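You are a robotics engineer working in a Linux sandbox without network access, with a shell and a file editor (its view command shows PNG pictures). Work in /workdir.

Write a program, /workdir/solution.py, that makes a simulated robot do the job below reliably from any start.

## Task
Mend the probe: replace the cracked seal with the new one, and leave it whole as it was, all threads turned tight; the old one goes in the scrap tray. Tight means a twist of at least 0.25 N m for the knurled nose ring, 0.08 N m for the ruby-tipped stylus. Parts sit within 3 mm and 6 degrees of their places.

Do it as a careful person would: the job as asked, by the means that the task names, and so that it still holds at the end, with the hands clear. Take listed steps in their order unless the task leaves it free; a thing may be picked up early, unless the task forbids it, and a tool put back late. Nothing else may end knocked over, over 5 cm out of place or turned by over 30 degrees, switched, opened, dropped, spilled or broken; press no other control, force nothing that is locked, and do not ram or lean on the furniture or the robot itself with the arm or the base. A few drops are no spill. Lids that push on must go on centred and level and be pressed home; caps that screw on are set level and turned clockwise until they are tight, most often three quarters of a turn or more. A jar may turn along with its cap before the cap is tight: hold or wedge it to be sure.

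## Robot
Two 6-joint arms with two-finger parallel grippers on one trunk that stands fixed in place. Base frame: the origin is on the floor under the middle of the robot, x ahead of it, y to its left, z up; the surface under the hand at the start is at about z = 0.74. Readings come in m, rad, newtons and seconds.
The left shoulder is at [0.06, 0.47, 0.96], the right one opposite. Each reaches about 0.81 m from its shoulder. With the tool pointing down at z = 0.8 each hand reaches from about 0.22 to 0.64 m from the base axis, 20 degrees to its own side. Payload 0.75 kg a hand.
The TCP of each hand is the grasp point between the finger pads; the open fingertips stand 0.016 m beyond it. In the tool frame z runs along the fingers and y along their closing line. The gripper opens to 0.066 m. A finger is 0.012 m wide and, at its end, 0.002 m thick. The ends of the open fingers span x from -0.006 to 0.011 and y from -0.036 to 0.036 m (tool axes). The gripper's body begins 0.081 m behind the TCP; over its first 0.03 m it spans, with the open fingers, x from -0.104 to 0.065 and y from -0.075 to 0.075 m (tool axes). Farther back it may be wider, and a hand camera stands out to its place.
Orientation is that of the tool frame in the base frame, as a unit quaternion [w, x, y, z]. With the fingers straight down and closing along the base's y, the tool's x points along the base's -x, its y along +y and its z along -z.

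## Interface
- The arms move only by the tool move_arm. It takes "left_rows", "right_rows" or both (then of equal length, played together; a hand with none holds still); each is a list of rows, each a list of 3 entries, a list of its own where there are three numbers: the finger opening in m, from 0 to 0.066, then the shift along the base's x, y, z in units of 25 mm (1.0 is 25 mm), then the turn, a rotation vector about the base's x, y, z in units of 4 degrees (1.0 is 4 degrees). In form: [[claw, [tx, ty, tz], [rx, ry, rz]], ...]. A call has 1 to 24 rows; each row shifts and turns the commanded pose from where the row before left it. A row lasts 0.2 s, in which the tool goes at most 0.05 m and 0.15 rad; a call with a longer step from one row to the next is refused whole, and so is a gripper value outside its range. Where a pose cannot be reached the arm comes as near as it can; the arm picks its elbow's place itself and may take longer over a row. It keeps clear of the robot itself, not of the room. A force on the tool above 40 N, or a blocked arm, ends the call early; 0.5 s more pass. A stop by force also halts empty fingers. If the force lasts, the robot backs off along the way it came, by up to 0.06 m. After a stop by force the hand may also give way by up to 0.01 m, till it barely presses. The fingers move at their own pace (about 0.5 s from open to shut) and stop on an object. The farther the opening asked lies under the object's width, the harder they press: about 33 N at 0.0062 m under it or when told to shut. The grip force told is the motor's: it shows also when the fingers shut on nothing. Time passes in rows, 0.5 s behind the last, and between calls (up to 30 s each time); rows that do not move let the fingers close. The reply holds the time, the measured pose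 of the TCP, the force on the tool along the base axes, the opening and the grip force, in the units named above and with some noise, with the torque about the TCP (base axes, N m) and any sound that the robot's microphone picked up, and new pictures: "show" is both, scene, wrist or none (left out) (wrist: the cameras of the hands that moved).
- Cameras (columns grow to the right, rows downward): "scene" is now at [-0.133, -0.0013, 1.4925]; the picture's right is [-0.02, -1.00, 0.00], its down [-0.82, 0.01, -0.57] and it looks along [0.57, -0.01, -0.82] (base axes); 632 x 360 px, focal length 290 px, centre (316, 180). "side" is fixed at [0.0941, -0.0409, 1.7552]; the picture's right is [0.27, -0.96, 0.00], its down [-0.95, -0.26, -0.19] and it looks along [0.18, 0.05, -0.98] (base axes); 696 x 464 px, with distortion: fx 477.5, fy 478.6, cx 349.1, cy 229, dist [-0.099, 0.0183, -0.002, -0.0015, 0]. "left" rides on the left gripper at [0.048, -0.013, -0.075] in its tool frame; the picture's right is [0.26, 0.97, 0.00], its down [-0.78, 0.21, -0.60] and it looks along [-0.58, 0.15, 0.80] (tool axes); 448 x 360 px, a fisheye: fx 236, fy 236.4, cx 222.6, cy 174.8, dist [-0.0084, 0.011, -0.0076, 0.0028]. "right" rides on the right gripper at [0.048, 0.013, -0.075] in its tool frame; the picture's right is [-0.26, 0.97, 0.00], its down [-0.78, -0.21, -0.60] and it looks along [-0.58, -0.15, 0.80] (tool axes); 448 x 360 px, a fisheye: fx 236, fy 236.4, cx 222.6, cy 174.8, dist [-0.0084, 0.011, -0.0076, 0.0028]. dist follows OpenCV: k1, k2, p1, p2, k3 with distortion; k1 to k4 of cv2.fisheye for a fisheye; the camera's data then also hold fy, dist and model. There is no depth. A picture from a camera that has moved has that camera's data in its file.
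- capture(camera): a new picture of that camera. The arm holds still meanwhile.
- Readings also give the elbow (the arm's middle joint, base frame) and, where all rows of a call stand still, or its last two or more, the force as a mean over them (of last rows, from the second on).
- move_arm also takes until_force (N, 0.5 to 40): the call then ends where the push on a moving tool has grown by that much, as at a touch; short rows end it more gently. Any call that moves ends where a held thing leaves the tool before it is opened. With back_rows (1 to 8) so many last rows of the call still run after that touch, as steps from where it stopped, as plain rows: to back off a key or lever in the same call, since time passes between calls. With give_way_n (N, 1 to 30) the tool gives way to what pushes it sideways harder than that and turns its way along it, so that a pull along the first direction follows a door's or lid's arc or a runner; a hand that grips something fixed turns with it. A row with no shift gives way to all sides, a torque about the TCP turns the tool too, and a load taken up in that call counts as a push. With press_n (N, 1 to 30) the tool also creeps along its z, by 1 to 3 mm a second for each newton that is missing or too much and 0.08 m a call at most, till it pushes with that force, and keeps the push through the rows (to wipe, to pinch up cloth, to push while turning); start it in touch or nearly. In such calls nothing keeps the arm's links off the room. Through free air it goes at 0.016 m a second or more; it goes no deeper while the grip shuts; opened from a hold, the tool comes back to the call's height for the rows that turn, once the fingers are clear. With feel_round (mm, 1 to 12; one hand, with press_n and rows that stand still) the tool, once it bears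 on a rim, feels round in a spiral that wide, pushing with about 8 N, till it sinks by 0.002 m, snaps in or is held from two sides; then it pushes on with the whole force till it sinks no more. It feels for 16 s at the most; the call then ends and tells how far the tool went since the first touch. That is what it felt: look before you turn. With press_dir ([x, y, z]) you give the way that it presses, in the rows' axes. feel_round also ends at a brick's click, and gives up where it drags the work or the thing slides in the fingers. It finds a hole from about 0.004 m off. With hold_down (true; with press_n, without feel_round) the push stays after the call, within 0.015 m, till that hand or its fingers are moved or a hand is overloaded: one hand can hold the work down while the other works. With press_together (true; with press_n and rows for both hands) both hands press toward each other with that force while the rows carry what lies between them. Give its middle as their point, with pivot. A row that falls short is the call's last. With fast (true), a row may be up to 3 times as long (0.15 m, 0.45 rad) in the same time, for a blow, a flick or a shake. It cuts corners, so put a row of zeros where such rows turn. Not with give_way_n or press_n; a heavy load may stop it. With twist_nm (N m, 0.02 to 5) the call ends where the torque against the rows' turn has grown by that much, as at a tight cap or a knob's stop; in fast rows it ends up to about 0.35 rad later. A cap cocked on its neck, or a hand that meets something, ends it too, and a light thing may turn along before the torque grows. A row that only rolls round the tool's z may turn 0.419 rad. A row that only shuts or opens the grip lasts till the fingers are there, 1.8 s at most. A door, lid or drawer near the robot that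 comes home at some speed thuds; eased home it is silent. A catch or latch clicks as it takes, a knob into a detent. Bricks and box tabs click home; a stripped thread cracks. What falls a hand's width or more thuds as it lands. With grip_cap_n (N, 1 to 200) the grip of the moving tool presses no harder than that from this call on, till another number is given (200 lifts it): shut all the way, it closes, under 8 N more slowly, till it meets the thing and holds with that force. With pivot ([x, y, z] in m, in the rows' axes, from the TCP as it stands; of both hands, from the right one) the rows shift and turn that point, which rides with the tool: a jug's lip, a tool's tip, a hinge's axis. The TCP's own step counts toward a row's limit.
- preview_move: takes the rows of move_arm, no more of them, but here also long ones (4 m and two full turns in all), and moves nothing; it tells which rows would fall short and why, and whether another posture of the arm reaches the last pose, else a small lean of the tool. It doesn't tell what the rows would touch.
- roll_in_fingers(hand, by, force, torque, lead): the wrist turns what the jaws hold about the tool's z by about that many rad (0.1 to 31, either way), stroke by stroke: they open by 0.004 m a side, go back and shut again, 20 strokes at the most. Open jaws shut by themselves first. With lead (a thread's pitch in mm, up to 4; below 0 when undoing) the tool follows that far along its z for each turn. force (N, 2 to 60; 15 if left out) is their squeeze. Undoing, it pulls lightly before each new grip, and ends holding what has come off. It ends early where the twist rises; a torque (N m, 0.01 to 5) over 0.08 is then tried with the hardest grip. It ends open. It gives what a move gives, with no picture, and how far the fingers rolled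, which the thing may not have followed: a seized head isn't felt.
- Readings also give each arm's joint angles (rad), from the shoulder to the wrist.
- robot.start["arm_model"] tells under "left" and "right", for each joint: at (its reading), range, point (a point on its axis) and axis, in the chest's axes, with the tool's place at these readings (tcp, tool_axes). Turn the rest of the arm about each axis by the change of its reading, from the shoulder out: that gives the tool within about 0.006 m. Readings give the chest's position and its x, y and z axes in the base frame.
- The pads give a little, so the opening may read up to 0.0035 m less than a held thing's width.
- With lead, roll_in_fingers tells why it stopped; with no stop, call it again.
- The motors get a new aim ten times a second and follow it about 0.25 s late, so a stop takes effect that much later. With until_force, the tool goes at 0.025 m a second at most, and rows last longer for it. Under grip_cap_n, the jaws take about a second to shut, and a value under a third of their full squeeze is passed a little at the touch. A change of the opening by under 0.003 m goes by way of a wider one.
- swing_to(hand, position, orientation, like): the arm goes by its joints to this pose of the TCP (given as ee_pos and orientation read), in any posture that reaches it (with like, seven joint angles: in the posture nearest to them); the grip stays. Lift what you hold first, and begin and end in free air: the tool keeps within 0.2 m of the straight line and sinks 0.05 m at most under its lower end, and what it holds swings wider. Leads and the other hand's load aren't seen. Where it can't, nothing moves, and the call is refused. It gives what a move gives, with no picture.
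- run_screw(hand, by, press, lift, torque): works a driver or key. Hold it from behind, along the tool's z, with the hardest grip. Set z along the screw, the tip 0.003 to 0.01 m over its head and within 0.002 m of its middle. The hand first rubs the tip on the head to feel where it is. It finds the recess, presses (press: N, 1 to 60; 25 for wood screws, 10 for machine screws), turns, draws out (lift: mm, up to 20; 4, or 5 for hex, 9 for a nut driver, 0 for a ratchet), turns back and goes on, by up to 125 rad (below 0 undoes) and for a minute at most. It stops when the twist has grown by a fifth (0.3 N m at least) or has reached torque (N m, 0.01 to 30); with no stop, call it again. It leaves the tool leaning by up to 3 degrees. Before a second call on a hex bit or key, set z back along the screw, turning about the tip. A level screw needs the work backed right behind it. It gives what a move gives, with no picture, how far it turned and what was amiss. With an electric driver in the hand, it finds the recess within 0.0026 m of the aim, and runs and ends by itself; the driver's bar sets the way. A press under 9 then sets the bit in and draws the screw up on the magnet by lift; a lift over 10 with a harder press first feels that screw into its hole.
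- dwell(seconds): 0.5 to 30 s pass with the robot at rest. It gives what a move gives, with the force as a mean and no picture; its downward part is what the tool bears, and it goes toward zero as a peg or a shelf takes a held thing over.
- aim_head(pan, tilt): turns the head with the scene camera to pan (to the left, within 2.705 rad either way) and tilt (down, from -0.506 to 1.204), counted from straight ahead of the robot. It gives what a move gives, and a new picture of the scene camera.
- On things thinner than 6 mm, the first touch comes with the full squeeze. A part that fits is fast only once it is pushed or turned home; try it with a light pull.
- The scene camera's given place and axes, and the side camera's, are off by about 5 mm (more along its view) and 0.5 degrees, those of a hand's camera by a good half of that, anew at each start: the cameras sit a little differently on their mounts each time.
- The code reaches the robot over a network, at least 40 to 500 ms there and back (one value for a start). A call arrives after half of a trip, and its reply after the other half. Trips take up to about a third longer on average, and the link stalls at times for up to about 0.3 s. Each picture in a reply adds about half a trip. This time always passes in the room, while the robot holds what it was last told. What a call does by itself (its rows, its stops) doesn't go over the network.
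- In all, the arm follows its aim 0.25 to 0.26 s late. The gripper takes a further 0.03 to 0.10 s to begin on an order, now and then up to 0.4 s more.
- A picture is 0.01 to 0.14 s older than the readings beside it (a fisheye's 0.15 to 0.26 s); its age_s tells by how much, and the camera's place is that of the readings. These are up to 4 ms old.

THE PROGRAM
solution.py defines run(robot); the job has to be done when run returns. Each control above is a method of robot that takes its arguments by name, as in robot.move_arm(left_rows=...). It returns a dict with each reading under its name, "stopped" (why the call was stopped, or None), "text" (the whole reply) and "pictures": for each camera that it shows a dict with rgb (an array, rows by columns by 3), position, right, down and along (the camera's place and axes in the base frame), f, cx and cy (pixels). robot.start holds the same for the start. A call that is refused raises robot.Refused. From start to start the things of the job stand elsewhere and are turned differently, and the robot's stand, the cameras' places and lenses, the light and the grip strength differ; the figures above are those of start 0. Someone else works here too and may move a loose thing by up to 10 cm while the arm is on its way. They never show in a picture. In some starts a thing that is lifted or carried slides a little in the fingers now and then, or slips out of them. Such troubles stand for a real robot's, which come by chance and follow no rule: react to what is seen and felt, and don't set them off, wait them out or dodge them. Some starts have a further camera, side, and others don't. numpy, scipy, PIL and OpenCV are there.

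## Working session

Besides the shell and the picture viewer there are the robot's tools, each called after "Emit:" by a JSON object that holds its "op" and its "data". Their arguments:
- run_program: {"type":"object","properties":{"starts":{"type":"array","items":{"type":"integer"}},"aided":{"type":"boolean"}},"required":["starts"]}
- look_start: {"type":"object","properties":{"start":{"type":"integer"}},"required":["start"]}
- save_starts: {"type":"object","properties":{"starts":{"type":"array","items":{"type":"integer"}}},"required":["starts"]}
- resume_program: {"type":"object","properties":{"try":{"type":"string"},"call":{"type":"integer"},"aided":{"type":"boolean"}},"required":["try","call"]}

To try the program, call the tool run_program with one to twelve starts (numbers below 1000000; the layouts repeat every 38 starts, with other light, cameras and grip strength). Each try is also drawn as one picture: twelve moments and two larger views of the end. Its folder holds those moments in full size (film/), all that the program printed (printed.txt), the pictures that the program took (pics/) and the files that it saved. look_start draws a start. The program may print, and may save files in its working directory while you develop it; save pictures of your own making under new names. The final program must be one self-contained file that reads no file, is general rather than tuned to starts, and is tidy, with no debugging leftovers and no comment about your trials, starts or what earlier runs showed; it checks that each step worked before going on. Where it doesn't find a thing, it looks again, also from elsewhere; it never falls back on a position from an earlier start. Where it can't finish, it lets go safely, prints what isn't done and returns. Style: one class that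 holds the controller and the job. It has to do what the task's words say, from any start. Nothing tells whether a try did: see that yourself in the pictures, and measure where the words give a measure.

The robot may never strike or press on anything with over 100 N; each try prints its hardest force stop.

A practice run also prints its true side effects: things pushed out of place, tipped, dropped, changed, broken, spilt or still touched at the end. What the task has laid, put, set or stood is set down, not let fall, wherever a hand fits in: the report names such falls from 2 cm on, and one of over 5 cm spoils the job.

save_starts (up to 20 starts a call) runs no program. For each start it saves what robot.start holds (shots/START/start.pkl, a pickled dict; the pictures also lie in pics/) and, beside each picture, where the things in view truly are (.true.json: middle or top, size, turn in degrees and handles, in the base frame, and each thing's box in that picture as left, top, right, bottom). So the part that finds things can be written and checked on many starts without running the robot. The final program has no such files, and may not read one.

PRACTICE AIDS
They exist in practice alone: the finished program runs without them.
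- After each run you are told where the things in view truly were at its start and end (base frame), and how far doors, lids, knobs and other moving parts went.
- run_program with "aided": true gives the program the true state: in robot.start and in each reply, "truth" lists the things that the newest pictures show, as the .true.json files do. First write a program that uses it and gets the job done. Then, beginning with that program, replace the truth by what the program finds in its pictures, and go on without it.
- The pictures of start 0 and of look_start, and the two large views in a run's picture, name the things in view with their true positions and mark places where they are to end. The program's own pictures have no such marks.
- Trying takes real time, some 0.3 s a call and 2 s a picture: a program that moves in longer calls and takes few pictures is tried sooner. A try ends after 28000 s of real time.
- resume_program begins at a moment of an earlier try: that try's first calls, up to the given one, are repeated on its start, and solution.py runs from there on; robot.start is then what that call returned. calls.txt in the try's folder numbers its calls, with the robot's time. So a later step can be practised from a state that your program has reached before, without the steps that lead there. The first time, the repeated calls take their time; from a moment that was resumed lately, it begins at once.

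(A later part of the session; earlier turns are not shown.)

Emit:
{"op": "run_program", "data": {"starts": [3002,3003,3004,3005,3006,3007,3008,3009,3010,3011,3012,3013]}}

```text
start 3002: the program ran to its end; ended at 651 s after 404 calls; force stops 0; side effects: none; picture: runs/062_start3002/film.png
truly, at the start (base frame, m): new seal middle [0.358, 0.166, 0.745], turned -85.0 degrees; knurled nose ring middle [0.41, 0.05, 0.837], turned -90.0 degrees; ruby-tipped stylus middle [0.41, 0.05, 0.876], turned -90.0 degrees; scrap top [0.261, -0.204, 0.744], turned -116.0 degrees; scrap tray middle [0.261, -0.204, 0.754], turned -116.0 degrees; leaflet middle [0.623, -0.042, 0.873], turned -96.0 degrees
truly, at the end (base frame, m): new seal middle [0.41, 0.05, 0.839], turned -139.0 degrees; knurled nose ring middle [0.41, 0.05, 0.837], turned 45.0 degrees; ruby-tipped stylus middle [0.41, 0.05, 0.876], turned 4.0 degrees; cracked seal middle [0.26, -0.203, 0.749], turned 143.0 degrees; scrap top [0.26, -0.204, 0.744], turned -116.0 degrees; bearing block middle [0.28, -0.78, 0.753], turned -82.0 degrees; scrap tray middle [0.26, -0.204, 0.754], turned -116.0 degrees
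The probe is mended.

start 3003: the program ran to its end; ended at 642 s after 405 calls; force stops 0; side effects: none; picture: runs/062_start3003/film.png
truly, at the start (base frame, m): new seal middle [0.326, 0.215, 0.745], turned -156.0 degrees; knurled nose ring middle [0.41, 0.05, 0.837], turned -90.0 degrees; ruby-tipped stylus middle [0.41, 0.05, 0.876], turned -90.0 degrees; scrap top [0.432, -0.242, 0.744], turned -66.0 degrees; leaflet middle [0.552, 0.184, 0.873], turned -89.0 degrees; scrap tray middle [0.432, -0.242, 0.754], turned -66.0 degrees
truly, at the end (base frame, m): new seal middle [0.41, 0.05, 0.839], turned -162.0 degrees; knurled nose ring middle [0.41, 0.05, 0.837], turned 48.0 degrees; ruby-tipped stylus middle [0.41, 0.05, 0.876], turned 1.0 degrees; cracked seal middle [0.432, -0.243, 0.749], turned -80.0 degrees; scrap top [0.434, -0.241, 0.744], turned -66.0 degrees; bearing block middle [0.28, -0.78, 0.753], turned -82.0 degrees
Mishap: the cracked seal is not where it was.
The probe is mended.

start 3004: the program ran to its end; ended at 550 s after 418 calls; force stops 0; side effects: none; picture: runs/062_start3004/film.png
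truly, at the start (base frame, m): new seal middle [0.57, 0.004, 0.745], turned 36.0 degrees; knurled nose ring middle [0.46, 0.1, 0.837], turned -90.0 degrees; ruby-tipped stylus middle [0.46, 0.1, 0.876], turned -90.0 degrees; scrap top [0.365, -0.046, 0.744], turned -54.0 degrees; scrap tray middle [0.365, -0.046, 0.754], turned -54.0 degrees
truly, at the end (base frame, m): new seal middle [0.46, 0.1, 0.839], turned 65.0 degrees; knurled nose ring middle [0.46, 0.1, 0.837], turned 41.0 degrees; ruby-tipped stylus middle [0.46, 0.1, 0.876], turned 6.0 degrees; cracked seal middle [0.375, -0.053, 0.749], turned 172.0 degrees; scrap top [0.376, -0.054, 0.744], turned -51.0 degrees; bearing block middle [0.33, -0.73, 0.753], turned -82.0 degrees; flanged bush middle [0.43, -0.75, 0.755], turned -90.0 degrees
The probe is mended.

start 3005: the program ran to its end; ended at 571 s after 386 calls; force stops 0; side effects: none; picture: runs/062_start3005/film.png
truly, at the start (base frame, m): new seal middle [0.363, 0.283, 0.745], turned 21.0 degrees; knurled nose ring middle [0.41, 0.15, 0.837], turned -90.0 degrees; ruby-tipped stylus middle [0.41, 0.15, 0.876], turned -90.0 degrees; scrap top [0.305, -0.147, 0.744], turned -116.0 degrees; scrap tray middle [0.305, -0.147, 0.754], turned -116.0 degrees; leaflet middle [0.666, 0.154, 0.873], turned -102.0 degrees
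truly, at the end (base frame, m): new seal middle [0.41, 0.15, 0.839], turned 9.0 degrees; knurled nose ring middle [0.41, 0.15, 0.837], turned 39.0 degrees; ruby-tipped stylus middle [0.41, 0.15, 0.876], turned 7.0 degrees; cracked seal middle [0.307, -0.144, 0.749], turned 162.0 degrees; scrap top [0.307, -0.144, 0.744], turned -116.0 degrees; bearing block middle [0.28, -0.68, 0.753], turned -82.0 degrees; flanged bush middle [0.38, -0.7, 0.755], turned -90.0 degrees; spacer box middle [0.48, -0.68, 0.755], turned -96.0 degrees
The probe is mended.

start 3006: the program ran to its end; ended at 664 s after 411 calls; force stops 0; side effects: none; picture: runs/062_start3006/film.png
truly, at the start (base frame, m): new seal middle [0.439, 0.152, 0.745], turned -160.0 degrees; knurled nose ring middle [0.41, 0.05, 0.837], turned -90.0 degrees; ruby-tipped stylus middle [0.41, 0.05, 0.876], turned -90.0 degrees; scrap top [0.363, -0.25, 0.744], turned -77.0 degrees; scrap tray middle [0.363, -0.25, 0.754], turned -77.0 degrees
truly, at the end (base frame, m): new seal middle [0.41, 0.05, 0.839], turned -153.0 degrees; knurled nose ring middle [0.41, 0.05, 0.837], turned 38.0 degrees; ruby-tipped stylus middle [0.41, 0.05, 0.876], turned 0.0 degrees; cracked seal middle [0.364, -0.248, 0.749], turned 159.0 degrees; scrap top [0.363, -0.25, 0.744], turned -77.0 degrees; bearing block middle [0.28, -0.78, 0.753], turned -82.0 degrees; scrap tray middle [0.363, -0.25, 0.754], turned -77.0 degrees
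The probe is mended.

start 3007: the program ran to its end; ended at 618 s after 385 calls; force stops 0; side effects: none; picture: runs/062_start3007/film.png
truly, at the start (base frame, m): new seal middle [0.301, 0.105, 0.745], turned 137.0 degrees; knurled nose ring middle [0.46, 0.1, 0.837], turned -90.0 degrees; ruby-tipped stylus middle [0.46, 0.1, 0.876], turned -90.0 degrees; scrap top [0.419, -0.2, 0.744], turned -103.0 degrees; scrap tray middle [0.419, -0.2, 0.754], turned -103.0 degrees; leaflet middle [0.635, 0.046, 0.873], turned -91.0 degrees
truly, at the end (base frame, m): new seal middle [0.46, 0.1, 0.839], turned 153.0 degrees; knurled nose ring middle [0.46, 0.1, 0.837], turned 42.0 degrees; ruby-tipped stylus middle [0.46, 0.1, 0.876], turned 15.0 degrees; cracked seal middle [0.42, -0.201, 0.749], turned 172.0 degrees; scrap top [0.419, -0.2, 0.744], turned -103.0 degrees; bearing block middle [0.33, -0.73, 0.753], turned -82.0 degrees; flanged bush middle [0.43, -0.75, 0.755], turned -90.0 degrees
The probe is mended.

start 3008: the program ran to its end; ended at 583 s after 388 calls; force stops 0; side effects: none; picture: runs/062_start3008/film.png
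truly, at the start (base frame, m): new seal middle [0.273, 0.03, 0.745], turned -141.0 degrees; knurled nose ring middle [0.396, 0.184, 0.837], turned -45.0 degrees; ruby-tipped stylus middle [0.396, 0.184, 0.876], turned -45.0 degrees; scrap top [0.508, -0.084, 0.744], turned -81.0 degrees; leaflet middle [0.58, 0.312, 0.873], turned -39.0 degrees; scrap tray middle [0.508, -0.084, 0.754], turned -81.0 degrees
truly, at the end (base frame, m): new seal middle [0.396, 0.184, 0.839], turned -116.0 degrees; knurled nose ring middle [0.396, 0.184, 0.837], turned 94.0 degrees; ruby-tipped stylus middle [0.396, 0.184, 0.876], turned 53.0 degrees; cracked seal middle [0.508, -0.083, 0.749], turned -110.0 degrees; scrap top [0.508, -0.084, 0.744], turned -81.0 degrees
The probe is mended.

start 3009: the program ran to its end; ended at 551 s after 414 calls; force stops 0; side effects: none; picture: runs/062_start3009/film.png
truly, at the start (base frame, m): new seal middle [0.274, -0.04, 0.745], turned 75.0 degrees; knurled nose ring middle [0.36, 0.05, 0.837], turned -90.0 degrees; ruby-tipped stylus middle [0.36, 0.05, 0.876], turned -90.0 degrees; scrap top [0.273, -0.219, 0.744], turned -127.0 degrees; leaflet middle [0.598, -0.069, 0.873], turned -101.0 degrees; scrap tray middle [0.273, -0.219, 0.754], turned -127.0 degrees
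truly, at the end (base frame, m): new seal middle [0.36, 0.05, 0.839], turned 108.0 degrees; knurled nose ring middle [0.36, 0.05, 0.837], turned 51.0 degrees; ruby-tipped stylus middle [0.36, 0.05, 0.876], turned 11.0 degrees; cracked seal middle [0.274, -0.216, 0.749], turned 11.0 degrees; scrap top [0.274, -0.214, 0.744], turned -127.0 degrees; bearing block middle [0.23, -0.78, 0.753], turned -82.0 degrees; scrap tray middle [0.274, -0.214, 0.754], turned -127.0 degrees; flanged bush middle [0.33, -0.8, 0.755], turned -90.0 degrees
The probe is mended.

start 3010: the program ran to its end; ended at 521 s after 346 calls; force stops 0; side effects: none; picture: runs/062_start3010/film.png
truly, at the start (base frame, m): new seal middle [0.296, 0.02, 0.745], turned -169.0 degrees; knurled nose ring middle [0.41, -0.05, 0.837], turned -90.0 degrees; ruby-tipped stylus middle [0.41, -0.05, 0.876], turned -90.0 degrees; scrap top [0.327, -0.256, 0.744], turned -70.0 degrees; scrap tray middle [0.327, -0.256, 0.754], turned -70.0 degrees; leaflet middle [0.625, 0.019, 0.873], turned -82.0 degrees
truly, at the end (base frame, m): new seal middle [0.41, -0.05, 0.839], turned 177.0 degrees; knurled nose ring middle [0.41, -0.05, 0.837], turned 49.0 degrees; ruby-tipped stylus middle [0.41, -0.05, 0.876], turned 7.0 degrees; cracked seal middle [0.329, -0.254, 0.749], turned -123.0 degrees; scrap top [0.327, -0.256, 0.744], turned -70.0 degrees; scrap tray middle [0.327, -0.256, 0.754], turned -70.0 degrees
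The probe is mended.

start 3011: the program ran to its end; ended at 556 s after 413 calls; force stops 0; side effects: none; picture: runs/062_start3011/film.png
truly, at the start (base frame, m): new seal middle [0.526, -0.013, 0.745], turned -77.0 degrees; knurled nose ring middle [0.41, 0.05, 0.837], turned -90.0 degrees; ruby-tipped stylus middle [0.41, 0.05, 0.876], turned -90.0 degrees; scrap top [0.415, -0.167, 0.744], turned -101.0 degrees; scrap tray middle [0.415, -0.167, 0.754], turned -101.0 degrees
truly, at the end (base frame, m): new seal middle [0.41, 0.05, 0.839], turned -42.0 degrees; knurled nose ring middle [0.41, 0.05, 0.837], turned 58.0 degrees; ruby-tipped stylus middle [0.41, 0.05, 0.876], turned 10.0 degrees; cracked seal middle [0.416, -0.166, 0.749], turned 178.0 degrees; scrap top [0.417, -0.166, 0.744], turned -101.0 degrees; bearing block middle [0.28, -0.78, 0.753], turned -82.0 degrees
The probe is mended.

start 3012: the program ran to its end; ended at 566 s after 427 calls; force stops 0; side effects: none; picture: runs/062_start3012/film.png
truly, at the start (base frame, m): new seal middle [0.567, 0.007, 0.745], turned 44.0 degrees; knurled nose ring middle [0.46, 0.1, 0.837], turned -90.0 degrees; ruby-tipped stylus middle [0.46, 0.1, 0.876], turned -90.0 degrees; scrap top [0.327, -0.081, 0.744], turned -75.0 degrees; scrap tray middle [0.327, -0.081, 0.754], turned -75.0 degrees; leaflet middle [0.723, 0.136, 0.873], turned -90.0 degrees
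truly, at the end (base frame, m): new seal middle [0.46, 0.1, 0.839], turned 123.0 degrees; knurled nose ring middle [0.46, 0.1, 0.837], turned 41.0 degrees; ruby-tipped stylus middle [0.46, 0.1, 0.876], turned -11.0 degrees; cracked seal middle [0.33, -0.077, 0.749], turned 172.0 degrees; scrap top [0.33, -0.079, 0.744], turned -75.0 degrees; bearing block middle [0.33, -0.73, 0.753], turned -82.0 degrees
The probe is mended.

start 3013: the program ran to its end; ended at 649 s after 415 calls; force stops 0; side effects: none; picture: runs/062_start3013/film.png
truly, at the start (base frame, m): new seal middle [0.276, 0.091, 0.745], turned -69.0 degrees; knurled nose ring middle [0.41, 0.05, 0.837], turned -90.0 degrees; ruby-tipped stylus middle [0.41, 0.05, 0.876], turned -90.0 degrees; scrap top [0.348, -0.139, 0.744], turned -105.0 degrees; scrap tray middle [0.348, -0.139, 0.754], turned -105.0 degrees; leaflet middle [0.61, 0.059, 0.873], turned -75.0 degrees
truly, at the end (base frame, m): new seal middle [0.41, 0.05, 0.839], turned -61.0 degrees; knurled nose ring middle [0.41, 0.05, 0.837], turned 43.0 degrees; ruby-tipped stylus middle [0.41, 0.05, 0.876], turned 0.0 degrees; cracked seal middle [0.349, -0.137, 0.749], turned 137.0 degrees; scrap top [0.349, -0.137, 0.744], turned -105.0 degrees; bearing block middle [0.28, -0.78, 0.753], turned -82.0 degrees
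The probe is mended.
```

View /workdir/runs/062_start3004/film.png

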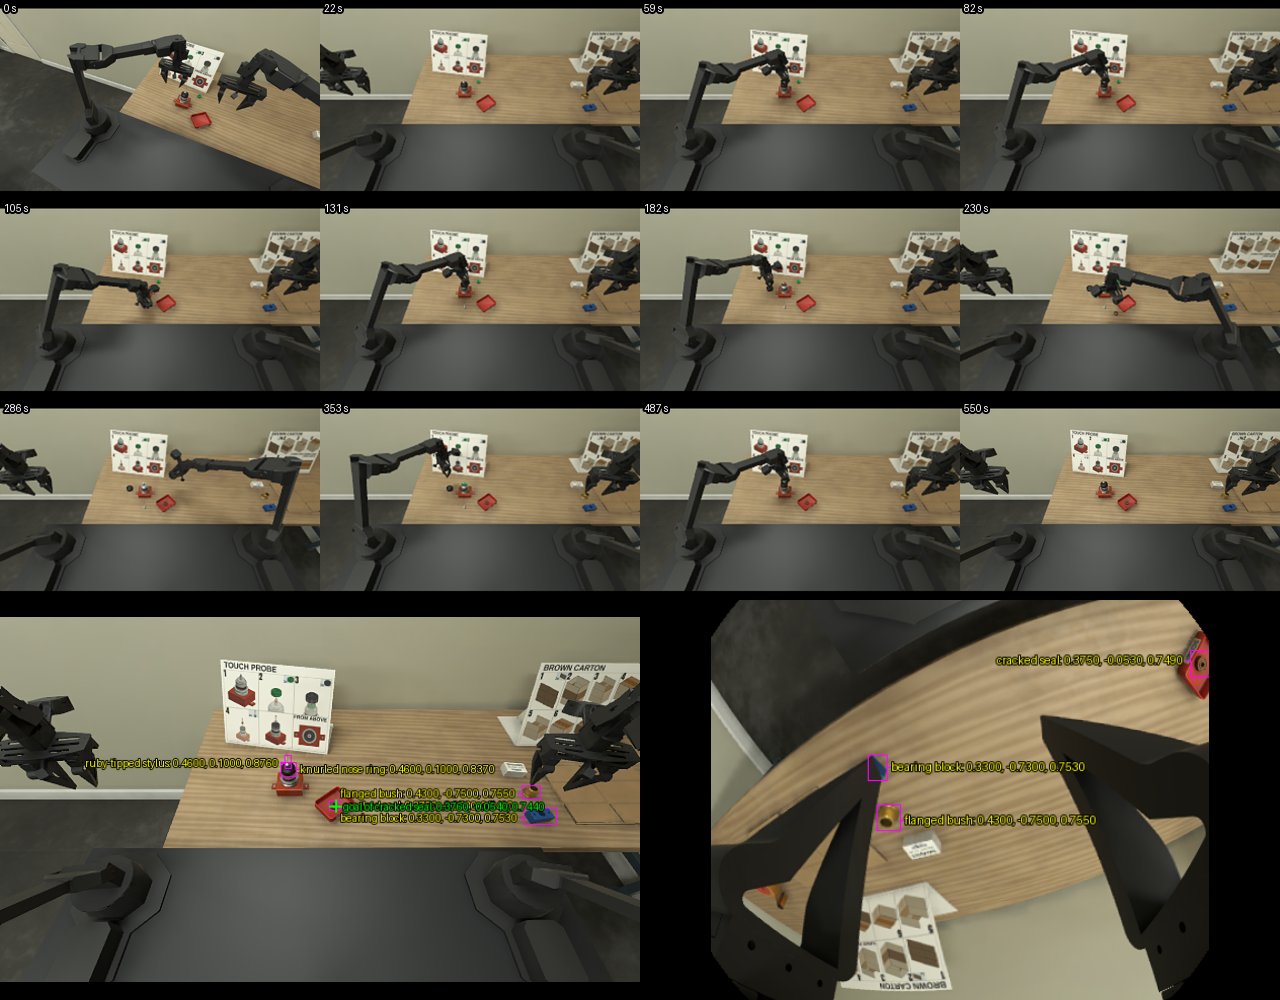

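Emit:
{"op": "run_program", "data": {"starts": [3014,3015,3016,3017,3018,3019,3020,3021,3022,3023,3024,3025]}}

```text
start 3014: the program ran to its end; ended at 622 s after 435 calls; force stops 0; side effects: none; picture: runs/063_start3014/film.png
truly, at the start (base frame, m): new seal middle [0.387, 0.098, 0.745], turned 92.0 degrees; knurled nose ring middle [0.46, -0.05, 0.837], turned -90.0 degrees; ruby-tipped stylus middle [0.46, -0.05, 0.876], turned -90.0 degrees; scrap top [0.304, -0.304, 0.744], turned -96.0 degrees; scrap tray middle [0.304, -0.304, 0.754], turned -96.0 degrees
truly, at the end (base frame, m): new seal middle [0.46, -0.05, 0.839], turned 61.0 degrees; knurled nose ring middle [0.46, -0.05, 0.837], turned 2.0 degrees; ruby-tipped stylus middle [0.46, -0.05, 0.876], turned 8.0 degrees; cracked seal middle [0.306, -0.304, 0.749], turned -143.0 degrees; scrap top [0.306, -0.303, 0.744], turned -96.0 degrees; scrap tray middle [0.306, -0.303, 0.754], turned -96.0 degrees
Mishap: the nose ring slipped.
The probe is mended.

start 3015: the program ran to its end; ended at 759 s after 433 calls; force stops 0; side effects: none; picture: runs/063_start3015/film.png
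truly, at the start (base frame, m): new seal middle [0.373, 0.234, 0.745], turned 57.0 degrees; knurled nose ring middle [0.325, 0.184, 0.837], turned -45.0 degrees; ruby-tipped stylus middle [0.325, 0.184, 0.876], turned -45.0 degrees; scrap top [0.494, -0.025, 0.744], turned -40.0 degrees; scrap tray middle [0.494, -0.025, 0.754], turned -40.0 degrees; leaflet middle [0.602, 0.313, 0.873], turned -58.0 degrees
truly, at the end (base frame, m): new seal middle [0.325, 0.184, 0.839], turned 38.0 degrees; knurled nose ring middle [0.325, 0.184, 0.837], turned 88.0 degrees; ruby-tipped stylus middle [0.325, 0.184, 0.876], turned 32.0 degrees; cracked seal middle [0.496, -0.025, 0.749], turned -72.0 degrees; scrap top [0.495, -0.025, 0.744], turned -40.0 degrees
Mishap: the cracked seal is not where it was.
The probe is mended.

start 3016: the program ran to its end; ended at 507 s after 379 calls; force stops 0; side effects: none; picture: runs/063_start3016/film.png
truly, at the start (base frame, m): new seal middle [0.511, 0.305, 0.745], turned -32.0 degrees; knurled nose ring middle [0.41, 0.05, 0.837], turned -90.0 degrees; ruby-tipped stylus middle [0.41, 0.05, 0.876], turned -90.0 degrees; scrap top [0.348, -0.267, 0.744], turned -123.0 degrees; scrap tray middle [0.348, -0.267, 0.754], turned -123.0 degrees; leaflet middle [0.621, -0.078, 0.873], turned -81.0 degrees
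truly, at the end (base frame, m): new seal middle [0.41, 0.05, 0.839], turned -64.0 degrees; knurled nose ring middle [0.41, 0.05, 0.837], turned 41.0 degrees; ruby-tipped stylus middle [0.41, 0.05, 0.876], turned -1.0 degrees; cracked seal middle [0.347, -0.266, 0.749], turned 163.0 degrees; scrap top [0.348, -0.267, 0.744], turned -123.0 degrees; bearing block middle [0.28, -0.78, 0.753], turned -82.0 degrees; scrap tray middle [0.348, -0.267, 0.754], turned -123.0 degrees; flanged bush middle [0.38, -0.8, 0.755], turned -90.0 degrees
The probe is mended.

start 3017: the program ran to its end; ended at 579 s after 399 calls; force stops 0; side effects: none; picture: runs/063_start3017/film.png
truly, at the start (base frame, m): new seal middle [0.506, 0.022, 0.745], turned -59.0 degrees; knurled nose ring middle [0.46, 0.1, 0.837], turned -90.0 degrees; ruby-tipped stylus middle [0.46, 0.1, 0.876], turned -90.0 degrees; scrap top [0.323, -0.055, 0.744], turned -75.0 degrees; scrap tray middle [0.323, -0.055, 0.754], turned -75.0 degrees
truly, at the end (base frame, m): new seal middle [0.46, 0.1, 0.839], turned -37.0 degrees; knurled nose ring middle [0.46, 0.1, 0.837], turned 42.0 degrees; ruby-tipped stylus middle [0.46, 0.1, 0.876], turned 6.0 degrees; cracked seal middle [0.323, -0.056, 0.749], turned -29.0 degrees; scrap top [0.323, -0.055, 0.744], turned -75.0 degrees; bearing block middle [0.33, -0.73, 0.753], turned -82.0 degrees
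The probe is mended.

start 3018: the program ran to its end; ended at 496 s after 351 calls; force stops 0; side effects: none; picture: runs/063_start3018/film.png
truly, at the start (base frame, m): new seal middle [0.299, 0.023, 0.745], turned -149.0 degrees; knurled nose ring middle [0.46, -0.1, 0.837], turned -90.0 degrees; ruby-tipped stylus middle [0.46, -0.1, 0.876], turned -90.0 degrees; scrap top [0.315, -0.261, 0.744], turned -88.0 degrees; scrap tray middle [0.315, -0.261, 0.754], turned -88.0 degrees
truly, at the end (base frame, m): new seal middle [0.46, -0.1, 0.839], turned -171.0 degrees; knurled nose ring middle [0.46, -0.1, 0.837], turned 50.0 degrees; ruby-tipped stylus middle [0.46, -0.1, 0.876], turned 3.0 degrees; cracked seal middle [0.314, -0.26, 0.749], turned -133.0 degrees; scrap top [0.315, -0.261, 0.744], turned -88.0 degrees; scrap tray middle [0.315, -0.261, 0.754], turned -88.0 degrees
The probe is mended.

start 3019: the program ran to its end; ended at 870 s after 561 calls; force stops 0; side effects: none; picture: runs/063_start3019/film.png
truly, at the start (base frame, m): new seal middle [0.395, 0.308, 0.745], turned 141.0 degrees; knurled nose ring middle [0.361, 0.219, 0.837], turned -45.0 degrees; ruby-tipped stylus middle [0.361, 0.219, 0.876], turned -45.0 degrees; scrap top [0.395, 0.0, 0.744], turned -42.0 degrees; scrap tray middle [0.395, 0.0, 0.754], turned -42.0 degrees; leaflet middle [0.518, 0.401, 0.873], turned -40.0 degrees
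truly, at the end (base frame, m): new seal middle [0.361, 0.219, 0.839], turned -54.0 degrees; knurled nose ring middle [0.361, 0.219, 0.837], turned 98.0 degrees; ruby-tipped stylus middle [0.361, 0.219, 0.876], turned 39.0 degrees; cracked seal middle [0.394, -0.001, 0.749], turned -139.0 degrees; scrap top [0.396, -0.002, 0.744], turned -42.0 degrees; leaflet middle [0.518, 0.401, 0.873], turned -40.0 degrees
Mishap: the new seal did not get into the left hand.
The probe is mended.

start 3020: the program ran to its end; ended at 492 s after 370 calls; force stops 0; side effects: none; picture: runs/063_start3020/film.png
truly, at the start (base frame, m): new seal middle [0.337, 0.151, 0.745], turned -86.0 degrees; knurled nose ring middle [0.36, -0.05, 0.837], turned -90.0 degrees; ruby-tipped stylus middle [0.36, -0.05, 0.876], turned -90.0 degrees; scrap top [0.294, -0.284, 0.744], turned -88.0 degrees; scrap tray middle [0.294, -0.284, 0.754], turned -88.0 degrees; leaflet middle [0.547, -0.094, 0.873], turned -88.0 degrees
truly, at the end (base frame, m): new seal middle [0.36, -0.05, 0.839], turned -152.0 degrees; knurled nose ring middle [0.36, -0.05, 0.837], turned 43.0 degrees; ruby-tipped stylus middle [0.36, -0.05, 0.876], turned 13.0 degrees; cracked seal middle [0.294, -0.284, 0.749], turned -145.0 degrees; scrap top [0.294, -0.284, 0.744], turned -88.0 degrees; scrap tray middle [0.294, -0.284, 0.754], turned -88.0 degrees
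The probe is mended.

start 3021: the program ran to its end; ended at 639 s after 429 calls; force stops 0; side effects: none; picture: runs/063_start3021/film.png
truly, at the start (base frame, m): new seal middle [0.367, 0.26, 0.745], turned -41.0 degrees; knurled nose ring middle [0.41, 0.1, 0.837], turned -90.0 degrees; ruby-tipped stylus middle [0.41, 0.1, 0.876], turned -90.0 degrees; scrap top [0.394, -0.101, 0.744], turned -121.0 degrees; scrap tray middle [0.394, -0.101, 0.754], turned -121.0 degrees
truly, at the end (base frame, m): new seal middle [0.41, 0.1, 0.839], turned -54.0 degrees; knurled nose ring middle [0.41, 0.1, 0.837], turned 53.0 degrees; ruby-tipped stylus middle [0.41, 0.1, 0.876], turned -36.0 degrees; cracked seal middle [0.396, -0.096, 0.749], turned -155.0 degrees; scrap top [0.397, -0.095, 0.744], turned -121.0 degrees; bearing block middle [0.28, -0.73, 0.753], turned -82.0 degrees; flanged bush middle [0.38, -0.75, 0.755], turned -90.0 degrees
Mishap: the cracked seal is not where it was.
Mishap: the left arm did not get to its place.
The probe is mended.

start 3022: the program ran to its end; ended at 581 s after 407 calls; force stops 0; side effects: none; picture: runs/063_start3022/film.png
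truly, at the start (base frame, m): new seal middle [0.277, 0.163, 0.745], turned -75.0 degrees; knurled nose ring middle [0.46, 0.1, 0.837], turned -90.0 degrees; ruby-tipped stylus middle [0.46, 0.1, 0.876], turned -90.0 degrees; scrap top [0.342, -0.127, 0.744], turned -79.0 degrees; scrap tray middle [0.342, -0.127, 0.754], turned -79.0 degrees; leaflet middle [0.662, -0.021, 0.873], turned -71.0 degrees
truly, at the end (base frame, m): new seal middle [0.46, 0.101, 0.839], turned -63.0 degrees; knurled nose ring middle [0.46, 0.1, 0.837], turned 42.0 degrees; ruby-tipped stylus middle [0.46, 0.1, 0.876], turned 17.0 degrees; cracked seal middle [0.343, -0.125, 0.749], turned 179.0 degrees; scrap top [0.341, -0.127, 0.744], turned -79.0 degrees; bearing block middle [0.33, -0.73, 0.753], turned -82.0 degrees
The probe is mended.

start 3023: the program ran to its end; ended at 570 s after 438 calls; force stops 0; side effects: none; picture: runs/063_start3023/film.png
truly, at the start (base frame, m): new seal middle [0.447, -0.023, 0.745], turned 47.0 degrees; knurled nose ring middle [0.41, 0.05, 0.837], turned -90.0 degrees; ruby-tipped stylus middle [0.41, 0.05, 0.876], turned -90.0 degrees; scrap top [0.388, -0.143, 0.744], turned -79.0 degrees; scrap tray middle [0.388, -0.143, 0.754], turned -79.0 degrees; leaflet middle [0.655, 0.032, 0.873], turned -85.0 degrees
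truly, at the end (base frame, m): new seal middle [0.41, 0.05, 0.839], turned -152.0 degrees; knurled nose ring middle [0.41, 0.05, 0.837], turned 54.0 degrees; ruby-tipped stylus middle [0.41, 0.05, 0.876], turned -1.0 degrees; cracked seal middle [0.389, -0.143, 0.749], turned 171.0 degrees; scrap top [0.388, -0.143, 0.744], turned -79.0 degrees; bearing block middle [0.28, -0.78, 0.753], turned -82.0 degrees
Mishap: the nose ring slipped.
The probe is mended.

start 3024: the program ran to its end; ended at 591 s after 406 calls; force stops 0; side effects: none; picture: runs/063_start3024/film.png
truly, at the start (base frame, m): new seal middle [0.26, 0.105, 0.745], turned -29.0 degrees; knurled nose ring middle [0.36, 0.0, 0.837], turned -90.0 degrees; ruby-tipped stylus middle [0.36, 0.0, 0.876], turned -90.0 degrees; scrap top [0.275, -0.133, 0.744], turned -107.0 degrees; scrap tray middle [0.275, -0.133, 0.754], turned -107.0 degrees; leaflet middle [0.611, -0.084, 0.873], turned -86.0 degrees
truly, at the end (base frame, m): new seal middle [0.36, 0.0, 0.839], turned 4.0 degrees; knurled nose ring middle [0.36, 0.0, 0.837], turned 53.0 degrees; ruby-tipped stylus middle [0.36, 0.0, 0.876], turned 23.0 degrees; cracked seal middle [0.275, -0.132, 0.749], turned -27.0 degrees; scrap top [0.275, -0.132, 0.744], turned -107.0 degrees
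Mishap: the cracked seal is not where it was.
The probe is mended.

start 3025: the program ran to its end; ended at 659 s after 393 calls; force stops 0; side effects: none; picture: runs/063_start3025/film.png
truly, at the start (base frame, m): new seal middle [0.317, -0.017, 0.745], turned 38.0 degrees; knurled nose ring middle [0.41, -0.1, 0.837], turned -90.0 degrees; ruby-tipped stylus middle [0.41, -0.1, 0.876], turned -90.0 degrees; scrap top [0.367, -0.237, 0.744], turned -116.0 degrees; scrap tray middle [0.367, -0.237, 0.754], turned -116.0 degrees
truly, at the end (base frame, m): new seal middle [0.41, -0.1, 0.839], turned -5.0 degrees; knurled nose ring middle [0.41, -0.1, 0.837], turned -1.0 degrees; ruby-tipped stylus middle [0.41, -0.1, 0.876], turned -1.0 degrees; cracked seal middle [0.369, -0.235, 0.749], turned -159.0 degrees; scrap top [0.37, -0.235, 0.744], turned -116.0 degrees; scrap tray middle [0.37, -0.235, 0.754], turned -116.0 degrees
Mishap: the nose ring slipped.
The probe is mended.
```

Emit:
{"op": "run_program", "data": {"starts": [3026,3027,3028,3029,3030,3031,3032,3033,3034,3035,3036,3037]}}

```text
start 3026: the program ran to its end; ended at 586 s after 402 calls; force stops 0; side effects: none; picture: runs/064_start3026/film.png
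truly, at the start (base frame, m): new seal middle [0.448, 0.185, 0.745], turned -167.0 degrees; knurled nose ring middle [0.41, -0.05, 0.837], turned -90.0 degrees; ruby-tipped stylus middle [0.41, -0.05, 0.876], turned -90.0 degrees; scrap top [0.277, -0.278, 0.744], turned -99.0 degrees; scrap tray middle [0.277, -0.278, 0.754], turned -99.0 degrees; leaflet middle [0.576, -0.104, 0.873], turned -96.0 degrees
truly, at the end (base frame, m): new seal middle [0.41, -0.05, 0.839], turned 115.0 degrees; knurled nose ring middle [0.41, -0.05, 0.837], turned 46.0 degrees; ruby-tipped stylus middle [0.41, -0.05, 0.876], turned 9.0 degrees; cracked seal middle [0.277, -0.276, 0.749], turned -147.0 degrees; scrap top [0.279, -0.276, 0.744], turned -99.0 degrees; scrap tray middle [0.279, -0.276, 0.754], turned -99.0 degrees
The probe is mended.

start 3027: the program ran to its end; ended at 633 s after 425 calls; force stops 0; side effects: none; picture: runs/064_start3027/film.png
truly, at the start (base frame, m): new seal middle [0.456, 0.21, 0.745], turned -70.0 degrees; knurled nose ring middle [0.46, 0.1, 0.837], turned -90.0 degrees; ruby-tipped stylus middle [0.46, 0.1, 0.876], turned -90.0 degrees; scrap top [0.352, -0.114, 0.744], turned -113.0 degrees; scrap tray middle [0.352, -0.114, 0.754], turned -113.0 degrees
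truly, at the end (base frame, m): new seal middle [0.46, 0.1, 0.839], turned 172.0 degrees; knurled nose ring middle [0.46, 0.1, 0.837], turned 50.0 degrees; ruby-tipped stylus middle [0.46, 0.1, 0.876], turned 8.0 degrees; cracked seal middle [0.354, -0.113, 0.749], turned 155.0 degrees; scrap top [0.351, -0.115, 0.744], turned -112.0 degrees; bearing block middle [0.33, -0.73, 0.753], turned -82.0 degrees
The probe is mended.

start 3028: the program ran to its end; ended at 571 s after 406 calls; force stops 0; side effects: none; picture: runs/064_start3028/film.png
truly, at the start (base frame, m): new seal middle [0.315, 0.102, 0.745], turned 119.0 degrees; knurled nose ring middle [0.41, 0.05, 0.837], turned -90.0 degrees; ruby-tipped stylus middle [0.41, 0.05, 0.876], turned -90.0 degrees; scrap top [0.285, -0.181, 0.744], turned -84.0 degrees; scrap tray middle [0.285, -0.181, 0.754], turned -84.0 degrees
truly, at the end (base frame, m): new seal middle [0.41, 0.05, 0.839], turned -126.0 degrees; knurled nose ring middle [0.41, 0.05, 0.837], turned 47.0 degrees; ruby-tipped stylus middle [0.41, 0.05, 0.876], turned 0.0 degrees; cracked seal middle [0.285, -0.187, 0.749], turned 134.0 degrees; scrap top [0.285, -0.189, 0.744], turned -85.0 degrees; bearing block middle [0.28, -0.78, 0.753], turned -82.0 degrees
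The probe is mended.

start 3029: the program ran to its end; ended at 615 s after 415 calls; force stops 0; side effects: none; picture: runs/064_start3029/film.png
truly, at the start (base frame, m): new seal middle [0.229, 0.119, 0.745], turned -113.0 degrees; knurled nose ring middle [0.41, -0.05, 0.837], turned -90.0 degrees; ruby-tipped stylus middle [0.41, -0.05, 0.876], turned -90.0 degrees; scrap top [0.42, -0.306, 0.744], turned -58.0 degrees; scrap tray middle [0.42, -0.306, 0.754], turned -58.0 degrees
truly, at the end (base frame, m): new seal middle [0.41, -0.049, 0.839], turned -15.0 degrees; knurled nose ring middle [0.41, -0.05, 0.837], turned 48.0 degrees; ruby-tipped stylus middle [0.41, -0.05, 0.876], turned 8.0 degrees; cracked seal middle [0.42, -0.305, 0.749], turned -103.0 degrees; scrap top [0.42, -0.306, 0.744], turned -58.0 degrees; scrap tray middle [0.42, -0.306, 0.754], turned -58.0 degrees
The probe is mended.

start 3030: the program ran to its end; ended at 687 s after 442 calls; force stops 0; side effects: none; picture: runs/064_start3030/film.png
truly, at the start (base frame, m): new seal middle [0.435, 0.088, 0.745], turned 92.0 degrees; knurled nose ring middle [0.41, 0.0, 0.837], turned -90.0 degrees; ruby-tipped stylus middle [0.41, 0.0, 0.876], turned -90.0 degrees; scrap top [0.389, -0.291, 0.744], turned -128.0 degrees; scrap tray middle [0.389, -0.291, 0.754], turned -128.0 degrees; leaflet middle [0.703, -0.044, 0.873], turned -95.0 degrees
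truly, at the end (base frame, m): new seal middle [0.41, 0.0, 0.839], turned -27.0 degrees; knurled nose ring middle [0.41, 0.0, 0.837], turned 34.0 degrees; ruby-tipped stylus middle [0.41, 0.0, 0.876], turned -2.0 degrees; cracked seal middle [0.391, -0.29, 0.749], turned 113.0 degrees; scrap top [0.39, -0.29, 0.744], turned -128.0 degrees; scrap tray middle [0.39, -0.29, 0.754], turned -128.0 degrees; bearing block middle [0.28, -0.83, 0.753], turned -82.0 degrees
The probe is mended.

start 3031: the program ran to its end; ended at 574 s after 434 calls; force stops 0; side effects: none; picture: runs/064_start3031/film.png
truly, at the start (base frame, m): new seal middle [0.359, 0.275, 0.745], turned 35.0 degrees; knurled nose ring middle [0.325, 0.184, 0.837], turned -45.0 degrees; ruby-tipped stylus middle [0.325, 0.184, 0.876], turned -45.0 degrees; scrap top [0.438, -0.105, 0.744], turned -15.0 degrees; scrap tray middle [0.438, -0.105, 0.754], turned -15.0 degrees; leaflet middle [0.494, 0.365, 0.873], turned -41.0 degrees
truly, at the end (base frame, m): new seal middle [0.326, 0.184, 0.839], turned -178.0 degrees; knurled nose ring middle [0.325, 0.184, 0.837], turned 74.0 degrees; ruby-tipped stylus middle [0.325, 0.184, 0.876], turned 55.0 degrees; cracked seal middle [0.438, -0.104, 0.749], turned -59.0 degrees; scrap top [0.436, -0.106, 0.744], turned -15.0 degrees; leaflet middle [0.494, 0.365, 0.873], turned -41.0 degrees
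The probe is mended.

start 3032: the program ran to its end; ended at 545 s after 389 calls; force stops 0; side effects: none; picture: runs/064_start3032/film.png
truly, at the start (base frame, m): new seal middle [0.234, 0.014, 0.745], turned 4.0 degrees; knurled nose ring middle [0.325, 0.184, 0.837], turned -45.0 degrees; ruby-tipped stylus middle [0.325, 0.184, 0.876], turned -45.0 degrees; scrap top [0.444, -0.073, 0.744], turned -46.0 degrees; leaflet middle [0.541, 0.364, 0.873], turned -59.0 degrees; scrap tray middle [0.444, -0.073, 0.754], turned -46.0 degrees
truly, at the end (base frame, m): new seal middle [0.325, 0.183, 0.839], turned 125.0 degrees; knurled nose ring middle [0.325, 0.184, 0.837], turned 93.0 degrees; ruby-tipped stylus middle [0.325, 0.184, 0.876], turned 58.0 degrees; cracked seal middle [0.445, -0.072, 0.749], turned -76.0 degrees; scrap top [0.444, -0.073, 0.744], turned -46.0 degrees; leaflet middle [0.541, 0.364, 0.873], turned -59.0 degrees
The probe is mended.

start 3033: the program ran to its end; ended at 524 s after 386 calls; force stops 0; side effects: none; picture: runs/064_start3033/film.png
truly, at the start (base frame, m): new seal middle [0.276, 0.198, 0.745], turned 134.0 degrees; knurled nose ring middle [0.36, 0.0, 0.837], turned -90.0 degrees; ruby-tipped stylus middle [0.36, 0.0, 0.876], turned -90.0 degrees; scrap top [0.373, -0.158, 0.744], turned -53.0 degrees; scrap tray middle [0.373, -0.158, 0.754], turned -53.0 degrees; leaflet middle [0.617, 0.108, 0.873], turned -91.0 degrees
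truly, at the end (base frame, m): new seal middle [0.36, 0.0, 0.839], turned 128.0 degrees; knurled nose ring middle [0.36, 0.0, 0.837], turned 47.0 degrees; ruby-tipped stylus middle [0.36, 0.0, 0.876], turned 3.0 degrees; cracked seal middle [0.375, -0.156, 0.749], turned 173.0 degrees; scrap top [0.373, -0.158, 0.744], turned -53.0 degrees; bearing block middle [0.23, -0.83, 0.753], turned -82.0 degrees
The probe is mended.

start 3034: the program ran to its end; ended at 578 s after 391 calls; force stops 0; side effects: none; picture: runs/064_start3034/film.png
truly, at the start (base frame, m): new seal middle [0.248, -0.059, 0.745], turned -152.0 degrees; knurled nose ring middle [0.41, 0.0, 0.837], turned -90.0 degrees; ruby-tipped stylus middle [0.41, 0.0, 0.876], turned -90.0 degrees; scrap top [0.296, -0.162, 0.744], turned -83.0 degrees; scrap tray middle [0.296, -0.162, 0.754], turned -83.0 degrees; leaflet middle [0.648, -0.032, 0.873], turned -92.0 degrees
truly, at the end (base frame, m): new seal middle [0.41, 0.0, 0.839], turned 116.0 degrees; knurled nose ring middle [0.41, 0.0, 0.837], turned 58.0 degrees; ruby-tipped stylus middle [0.41, 0.0, 0.876], turned 11.0 degrees; cracked seal middle [0.296, -0.162, 0.749], turned -127.0 degrees; scrap top [0.296, -0.161, 0.744], turned -83.0 degrees
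The probe is mended.

start 3035: the program ran to its end; ended at 543 s after 389 calls; force stops 0; side effects: none; picture: runs/064_start3035/film.png
truly, at the start (base frame, m): new seal middle [0.288, 0.223, 0.745], turned 81.0 degrees; knurled nose ring middle [0.36, 0.0, 0.837], turned -90.0 degrees; ruby-tipped stylus middle [0.36, 0.0, 0.876], turned -90.0 degrees; scrap top [0.388, -0.23, 0.744], turned -112.0 degrees; scrap tray middle [0.388, -0.23, 0.754], turned -112.0 degrees; leaflet middle [0.626, 0.093, 0.873], turned -102.0 degrees
truly, at the end (base frame, m): new seal middle [0.36, 0.0, 0.839], turned 68.0 degrees; knurled nose ring middle [0.36, 0.0, 0.837], turned 50.0 degrees; ruby-tipped stylus middle [0.36, 0.0, 0.876], turned 12.0 degrees; cracked seal middle [0.388, -0.229, 0.749], turned 126.0 degrees; scrap top [0.388, -0.23, 0.744], turned -112.0 degrees; scrap tray middle [0.388, -0.23, 0.754], turned -112.0 degrees; bearing block middle [0.23, -0.83, 0.753], turned -82.0 degrees
The probe is mended.

start 3036: the program ran to its end; ended at 548 s after 396 calls; force stops 0; side effects: none; picture: runs/064_start3036/film.png
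truly, at the start (base frame, m): new seal middle [0.332, 0.096, 0.745], turned -16.0 degrees; knurled nose ring middle [0.46, 0.1, 0.837], turned -90.0 degrees; ruby-tipped stylus middle [0.46, 0.1, 0.876], turned -90.0 degrees; scrap top [0.403, -0.059, 0.744], turned -66.0 degrees; scrap tray middle [0.403, -0.059, 0.754], turned -66.0 degrees; leaflet middle [0.645, 0.131, 0.873], turned -94.0 degrees
truly, at the end (base frame, m): new seal middle [0.46, 0.1, 0.839], turned -4.0 degrees; knurled nose ring middle [0.46, 0.1, 0.837], turned 42.0 degrees; ruby-tipped stylus middle [0.46, 0.1, 0.876], turned 9.0 degrees; cracked seal middle [0.404, -0.057, 0.749], turned -177.0 degrees; scrap top [0.403, -0.059, 0.744], turned -66.0 degrees; bearing block middle [0.33, -0.73, 0.753], turned -82.0 degrees
The probe is mended.

start 3037: the program ran to its end; ended at 565 s after 403 calls; force stops 0; side effects: none; picture: runs/064_start3037/film.png
truly, at the start (base frame, m): new seal middle [0.418, 0.046, 0.745], turned -132.0 degrees; knurled nose ring middle [0.41, -0.05, 0.837], turned -90.0 degrees; ruby-tipped stylus middle [0.41, -0.05, 0.876], turned -90.0 degrees; scrap top [0.408, -0.284, 0.744], turned -53.0 degrees; scrap tray middle [0.408, -0.284, 0.754], turned -53.0 degrees; leaflet middle [0.647, 0.063, 0.873], turned -104.0 degrees
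truly, at the end (base frame, m): new seal middle [0.41, -0.05, 0.839], turned 65.0 degrees; knurled nose ring middle [0.41, -0.05, 0.837], turned 57.0 degrees; ruby-tipped stylus middle [0.41, -0.05, 0.876], turned 9.0 degrees; cracked seal middle [0.41, -0.283, 0.749], turned -103.0 degrees; scrap top [0.409, -0.284, 0.744], turned -53.0 degrees; scrap tray middle [0.409, -0.284, 0.754], turned -53.0 degrees
The probe is mended.
```

Emit:
{"op": "run_program", "data": {"starts": [3038,3039]}}

```text
start 3038: the program ran to its end; ended at 582 s after 430 calls; force stops 0; side effects: none; picture: runs/065_start3038/film.png
truly, at the start (base frame, m): new seal middle [0.302, 0.107, 0.745], turned 5.0 degrees; knurled nose ring middle [0.46, 0.1, 0.837], turned -90.0 degrees; ruby-tipped stylus middle [0.46, 0.1, 0.876], turned -90.0 degrees; scrap top [0.402, -0.119, 0.744], turned -61.0 degrees; scrap tray middle [0.402, -0.119, 0.754], turned -61.0 degrees
truly, at the end (base frame, m): new seal middle [0.46, 0.1, 0.839], turned 17.0 degrees; knurled nose ring middle [0.46, 0.1, 0.837], turned 36.0 degrees; ruby-tipped stylus middle [0.46, 0.1, 0.876], turned 8.0 degrees; cracked seal middle [0.402, -0.119, 0.749], turned -133.0 degrees; scrap top [0.401, -0.12, 0.744], turned -61.0 degrees; bearing block middle [0.33, -0.73, 0.753], turned -82.0 degrees
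Mishap: the cracked seal is not where it was.
Mishap: the nose ring sits askew in the fingers.
The probe is mended.

start 3039: the program ran to its end; ended at 539 s after 389 calls; force stops 0; side effects: none; picture: runs/065_start3039/film.png
truly, at the start (base frame, m): new seal middle [0.382, 0.106, 0.745], turned 43.0 degrees; knurled nose ring middle [0.36, 0.0, 0.837], turned -90.0 degrees; ruby-tipped stylus middle [0.36, 0.0, 0.876], turned -90.0 degrees; scrap top [0.27, -0.25, 0.744], turned -100.0 degrees; scrap tray middle [0.27, -0.25, 0.754], turned -100.0 degrees; leaflet middle [0.62, 0.056, 0.873], turned -87.0 degrees
truly, at the end (base frame, m): new seal middle [0.36, 0.0, 0.839], turned -75.0 degrees; knurled nose ring middle [0.36, 0.0, 0.837], turned 52.0 degrees; ruby-tipped stylus middle [0.36, 0.0, 0.876], turned 7.0 degrees; cracked seal middle [0.273, -0.25, 0.749], turned 135.0 degrees; scrap top [0.273, -0.25, 0.744], turned -100.0 degrees; scrap tray middle [0.273, -0.25, 0.754], turned -100.0 degrees; bearing block middle [0.23, -0.83, 0.753], turned -82.0 degrees
The probe is mended.
```

```bash
cd /workdir && md5sum solution.py final_062.py; cat runs/06[2-5]_start*/printed.txt | sort | uniq -c; grep -l Mishap runs/06[2-5]_start*/printed.txt | wc -l; grep -n "^import\|^from" solution.py
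```

```text
89a26e1dfac4aaa916142397767b1ea6  solution.py
89a26e1dfac4aaa916142397767b1ea6  final_062.py
      5 Mishap: the cracked seal is not where it was.
      1 Mishap: the left arm did not get to its place.
      1 Mishap: the new seal did not get into the left hand.
      1 Mishap: the nose ring sits askew in the fingers.
      3 Mishap: the nose ring slipped.
     38 The probe is mended.
9
6:from itertools import cycle, product
7:from types import SimpleNamespace
9:import cv2
10:import numpy as np
11:from scipy.spatial.transform import Rotation
```

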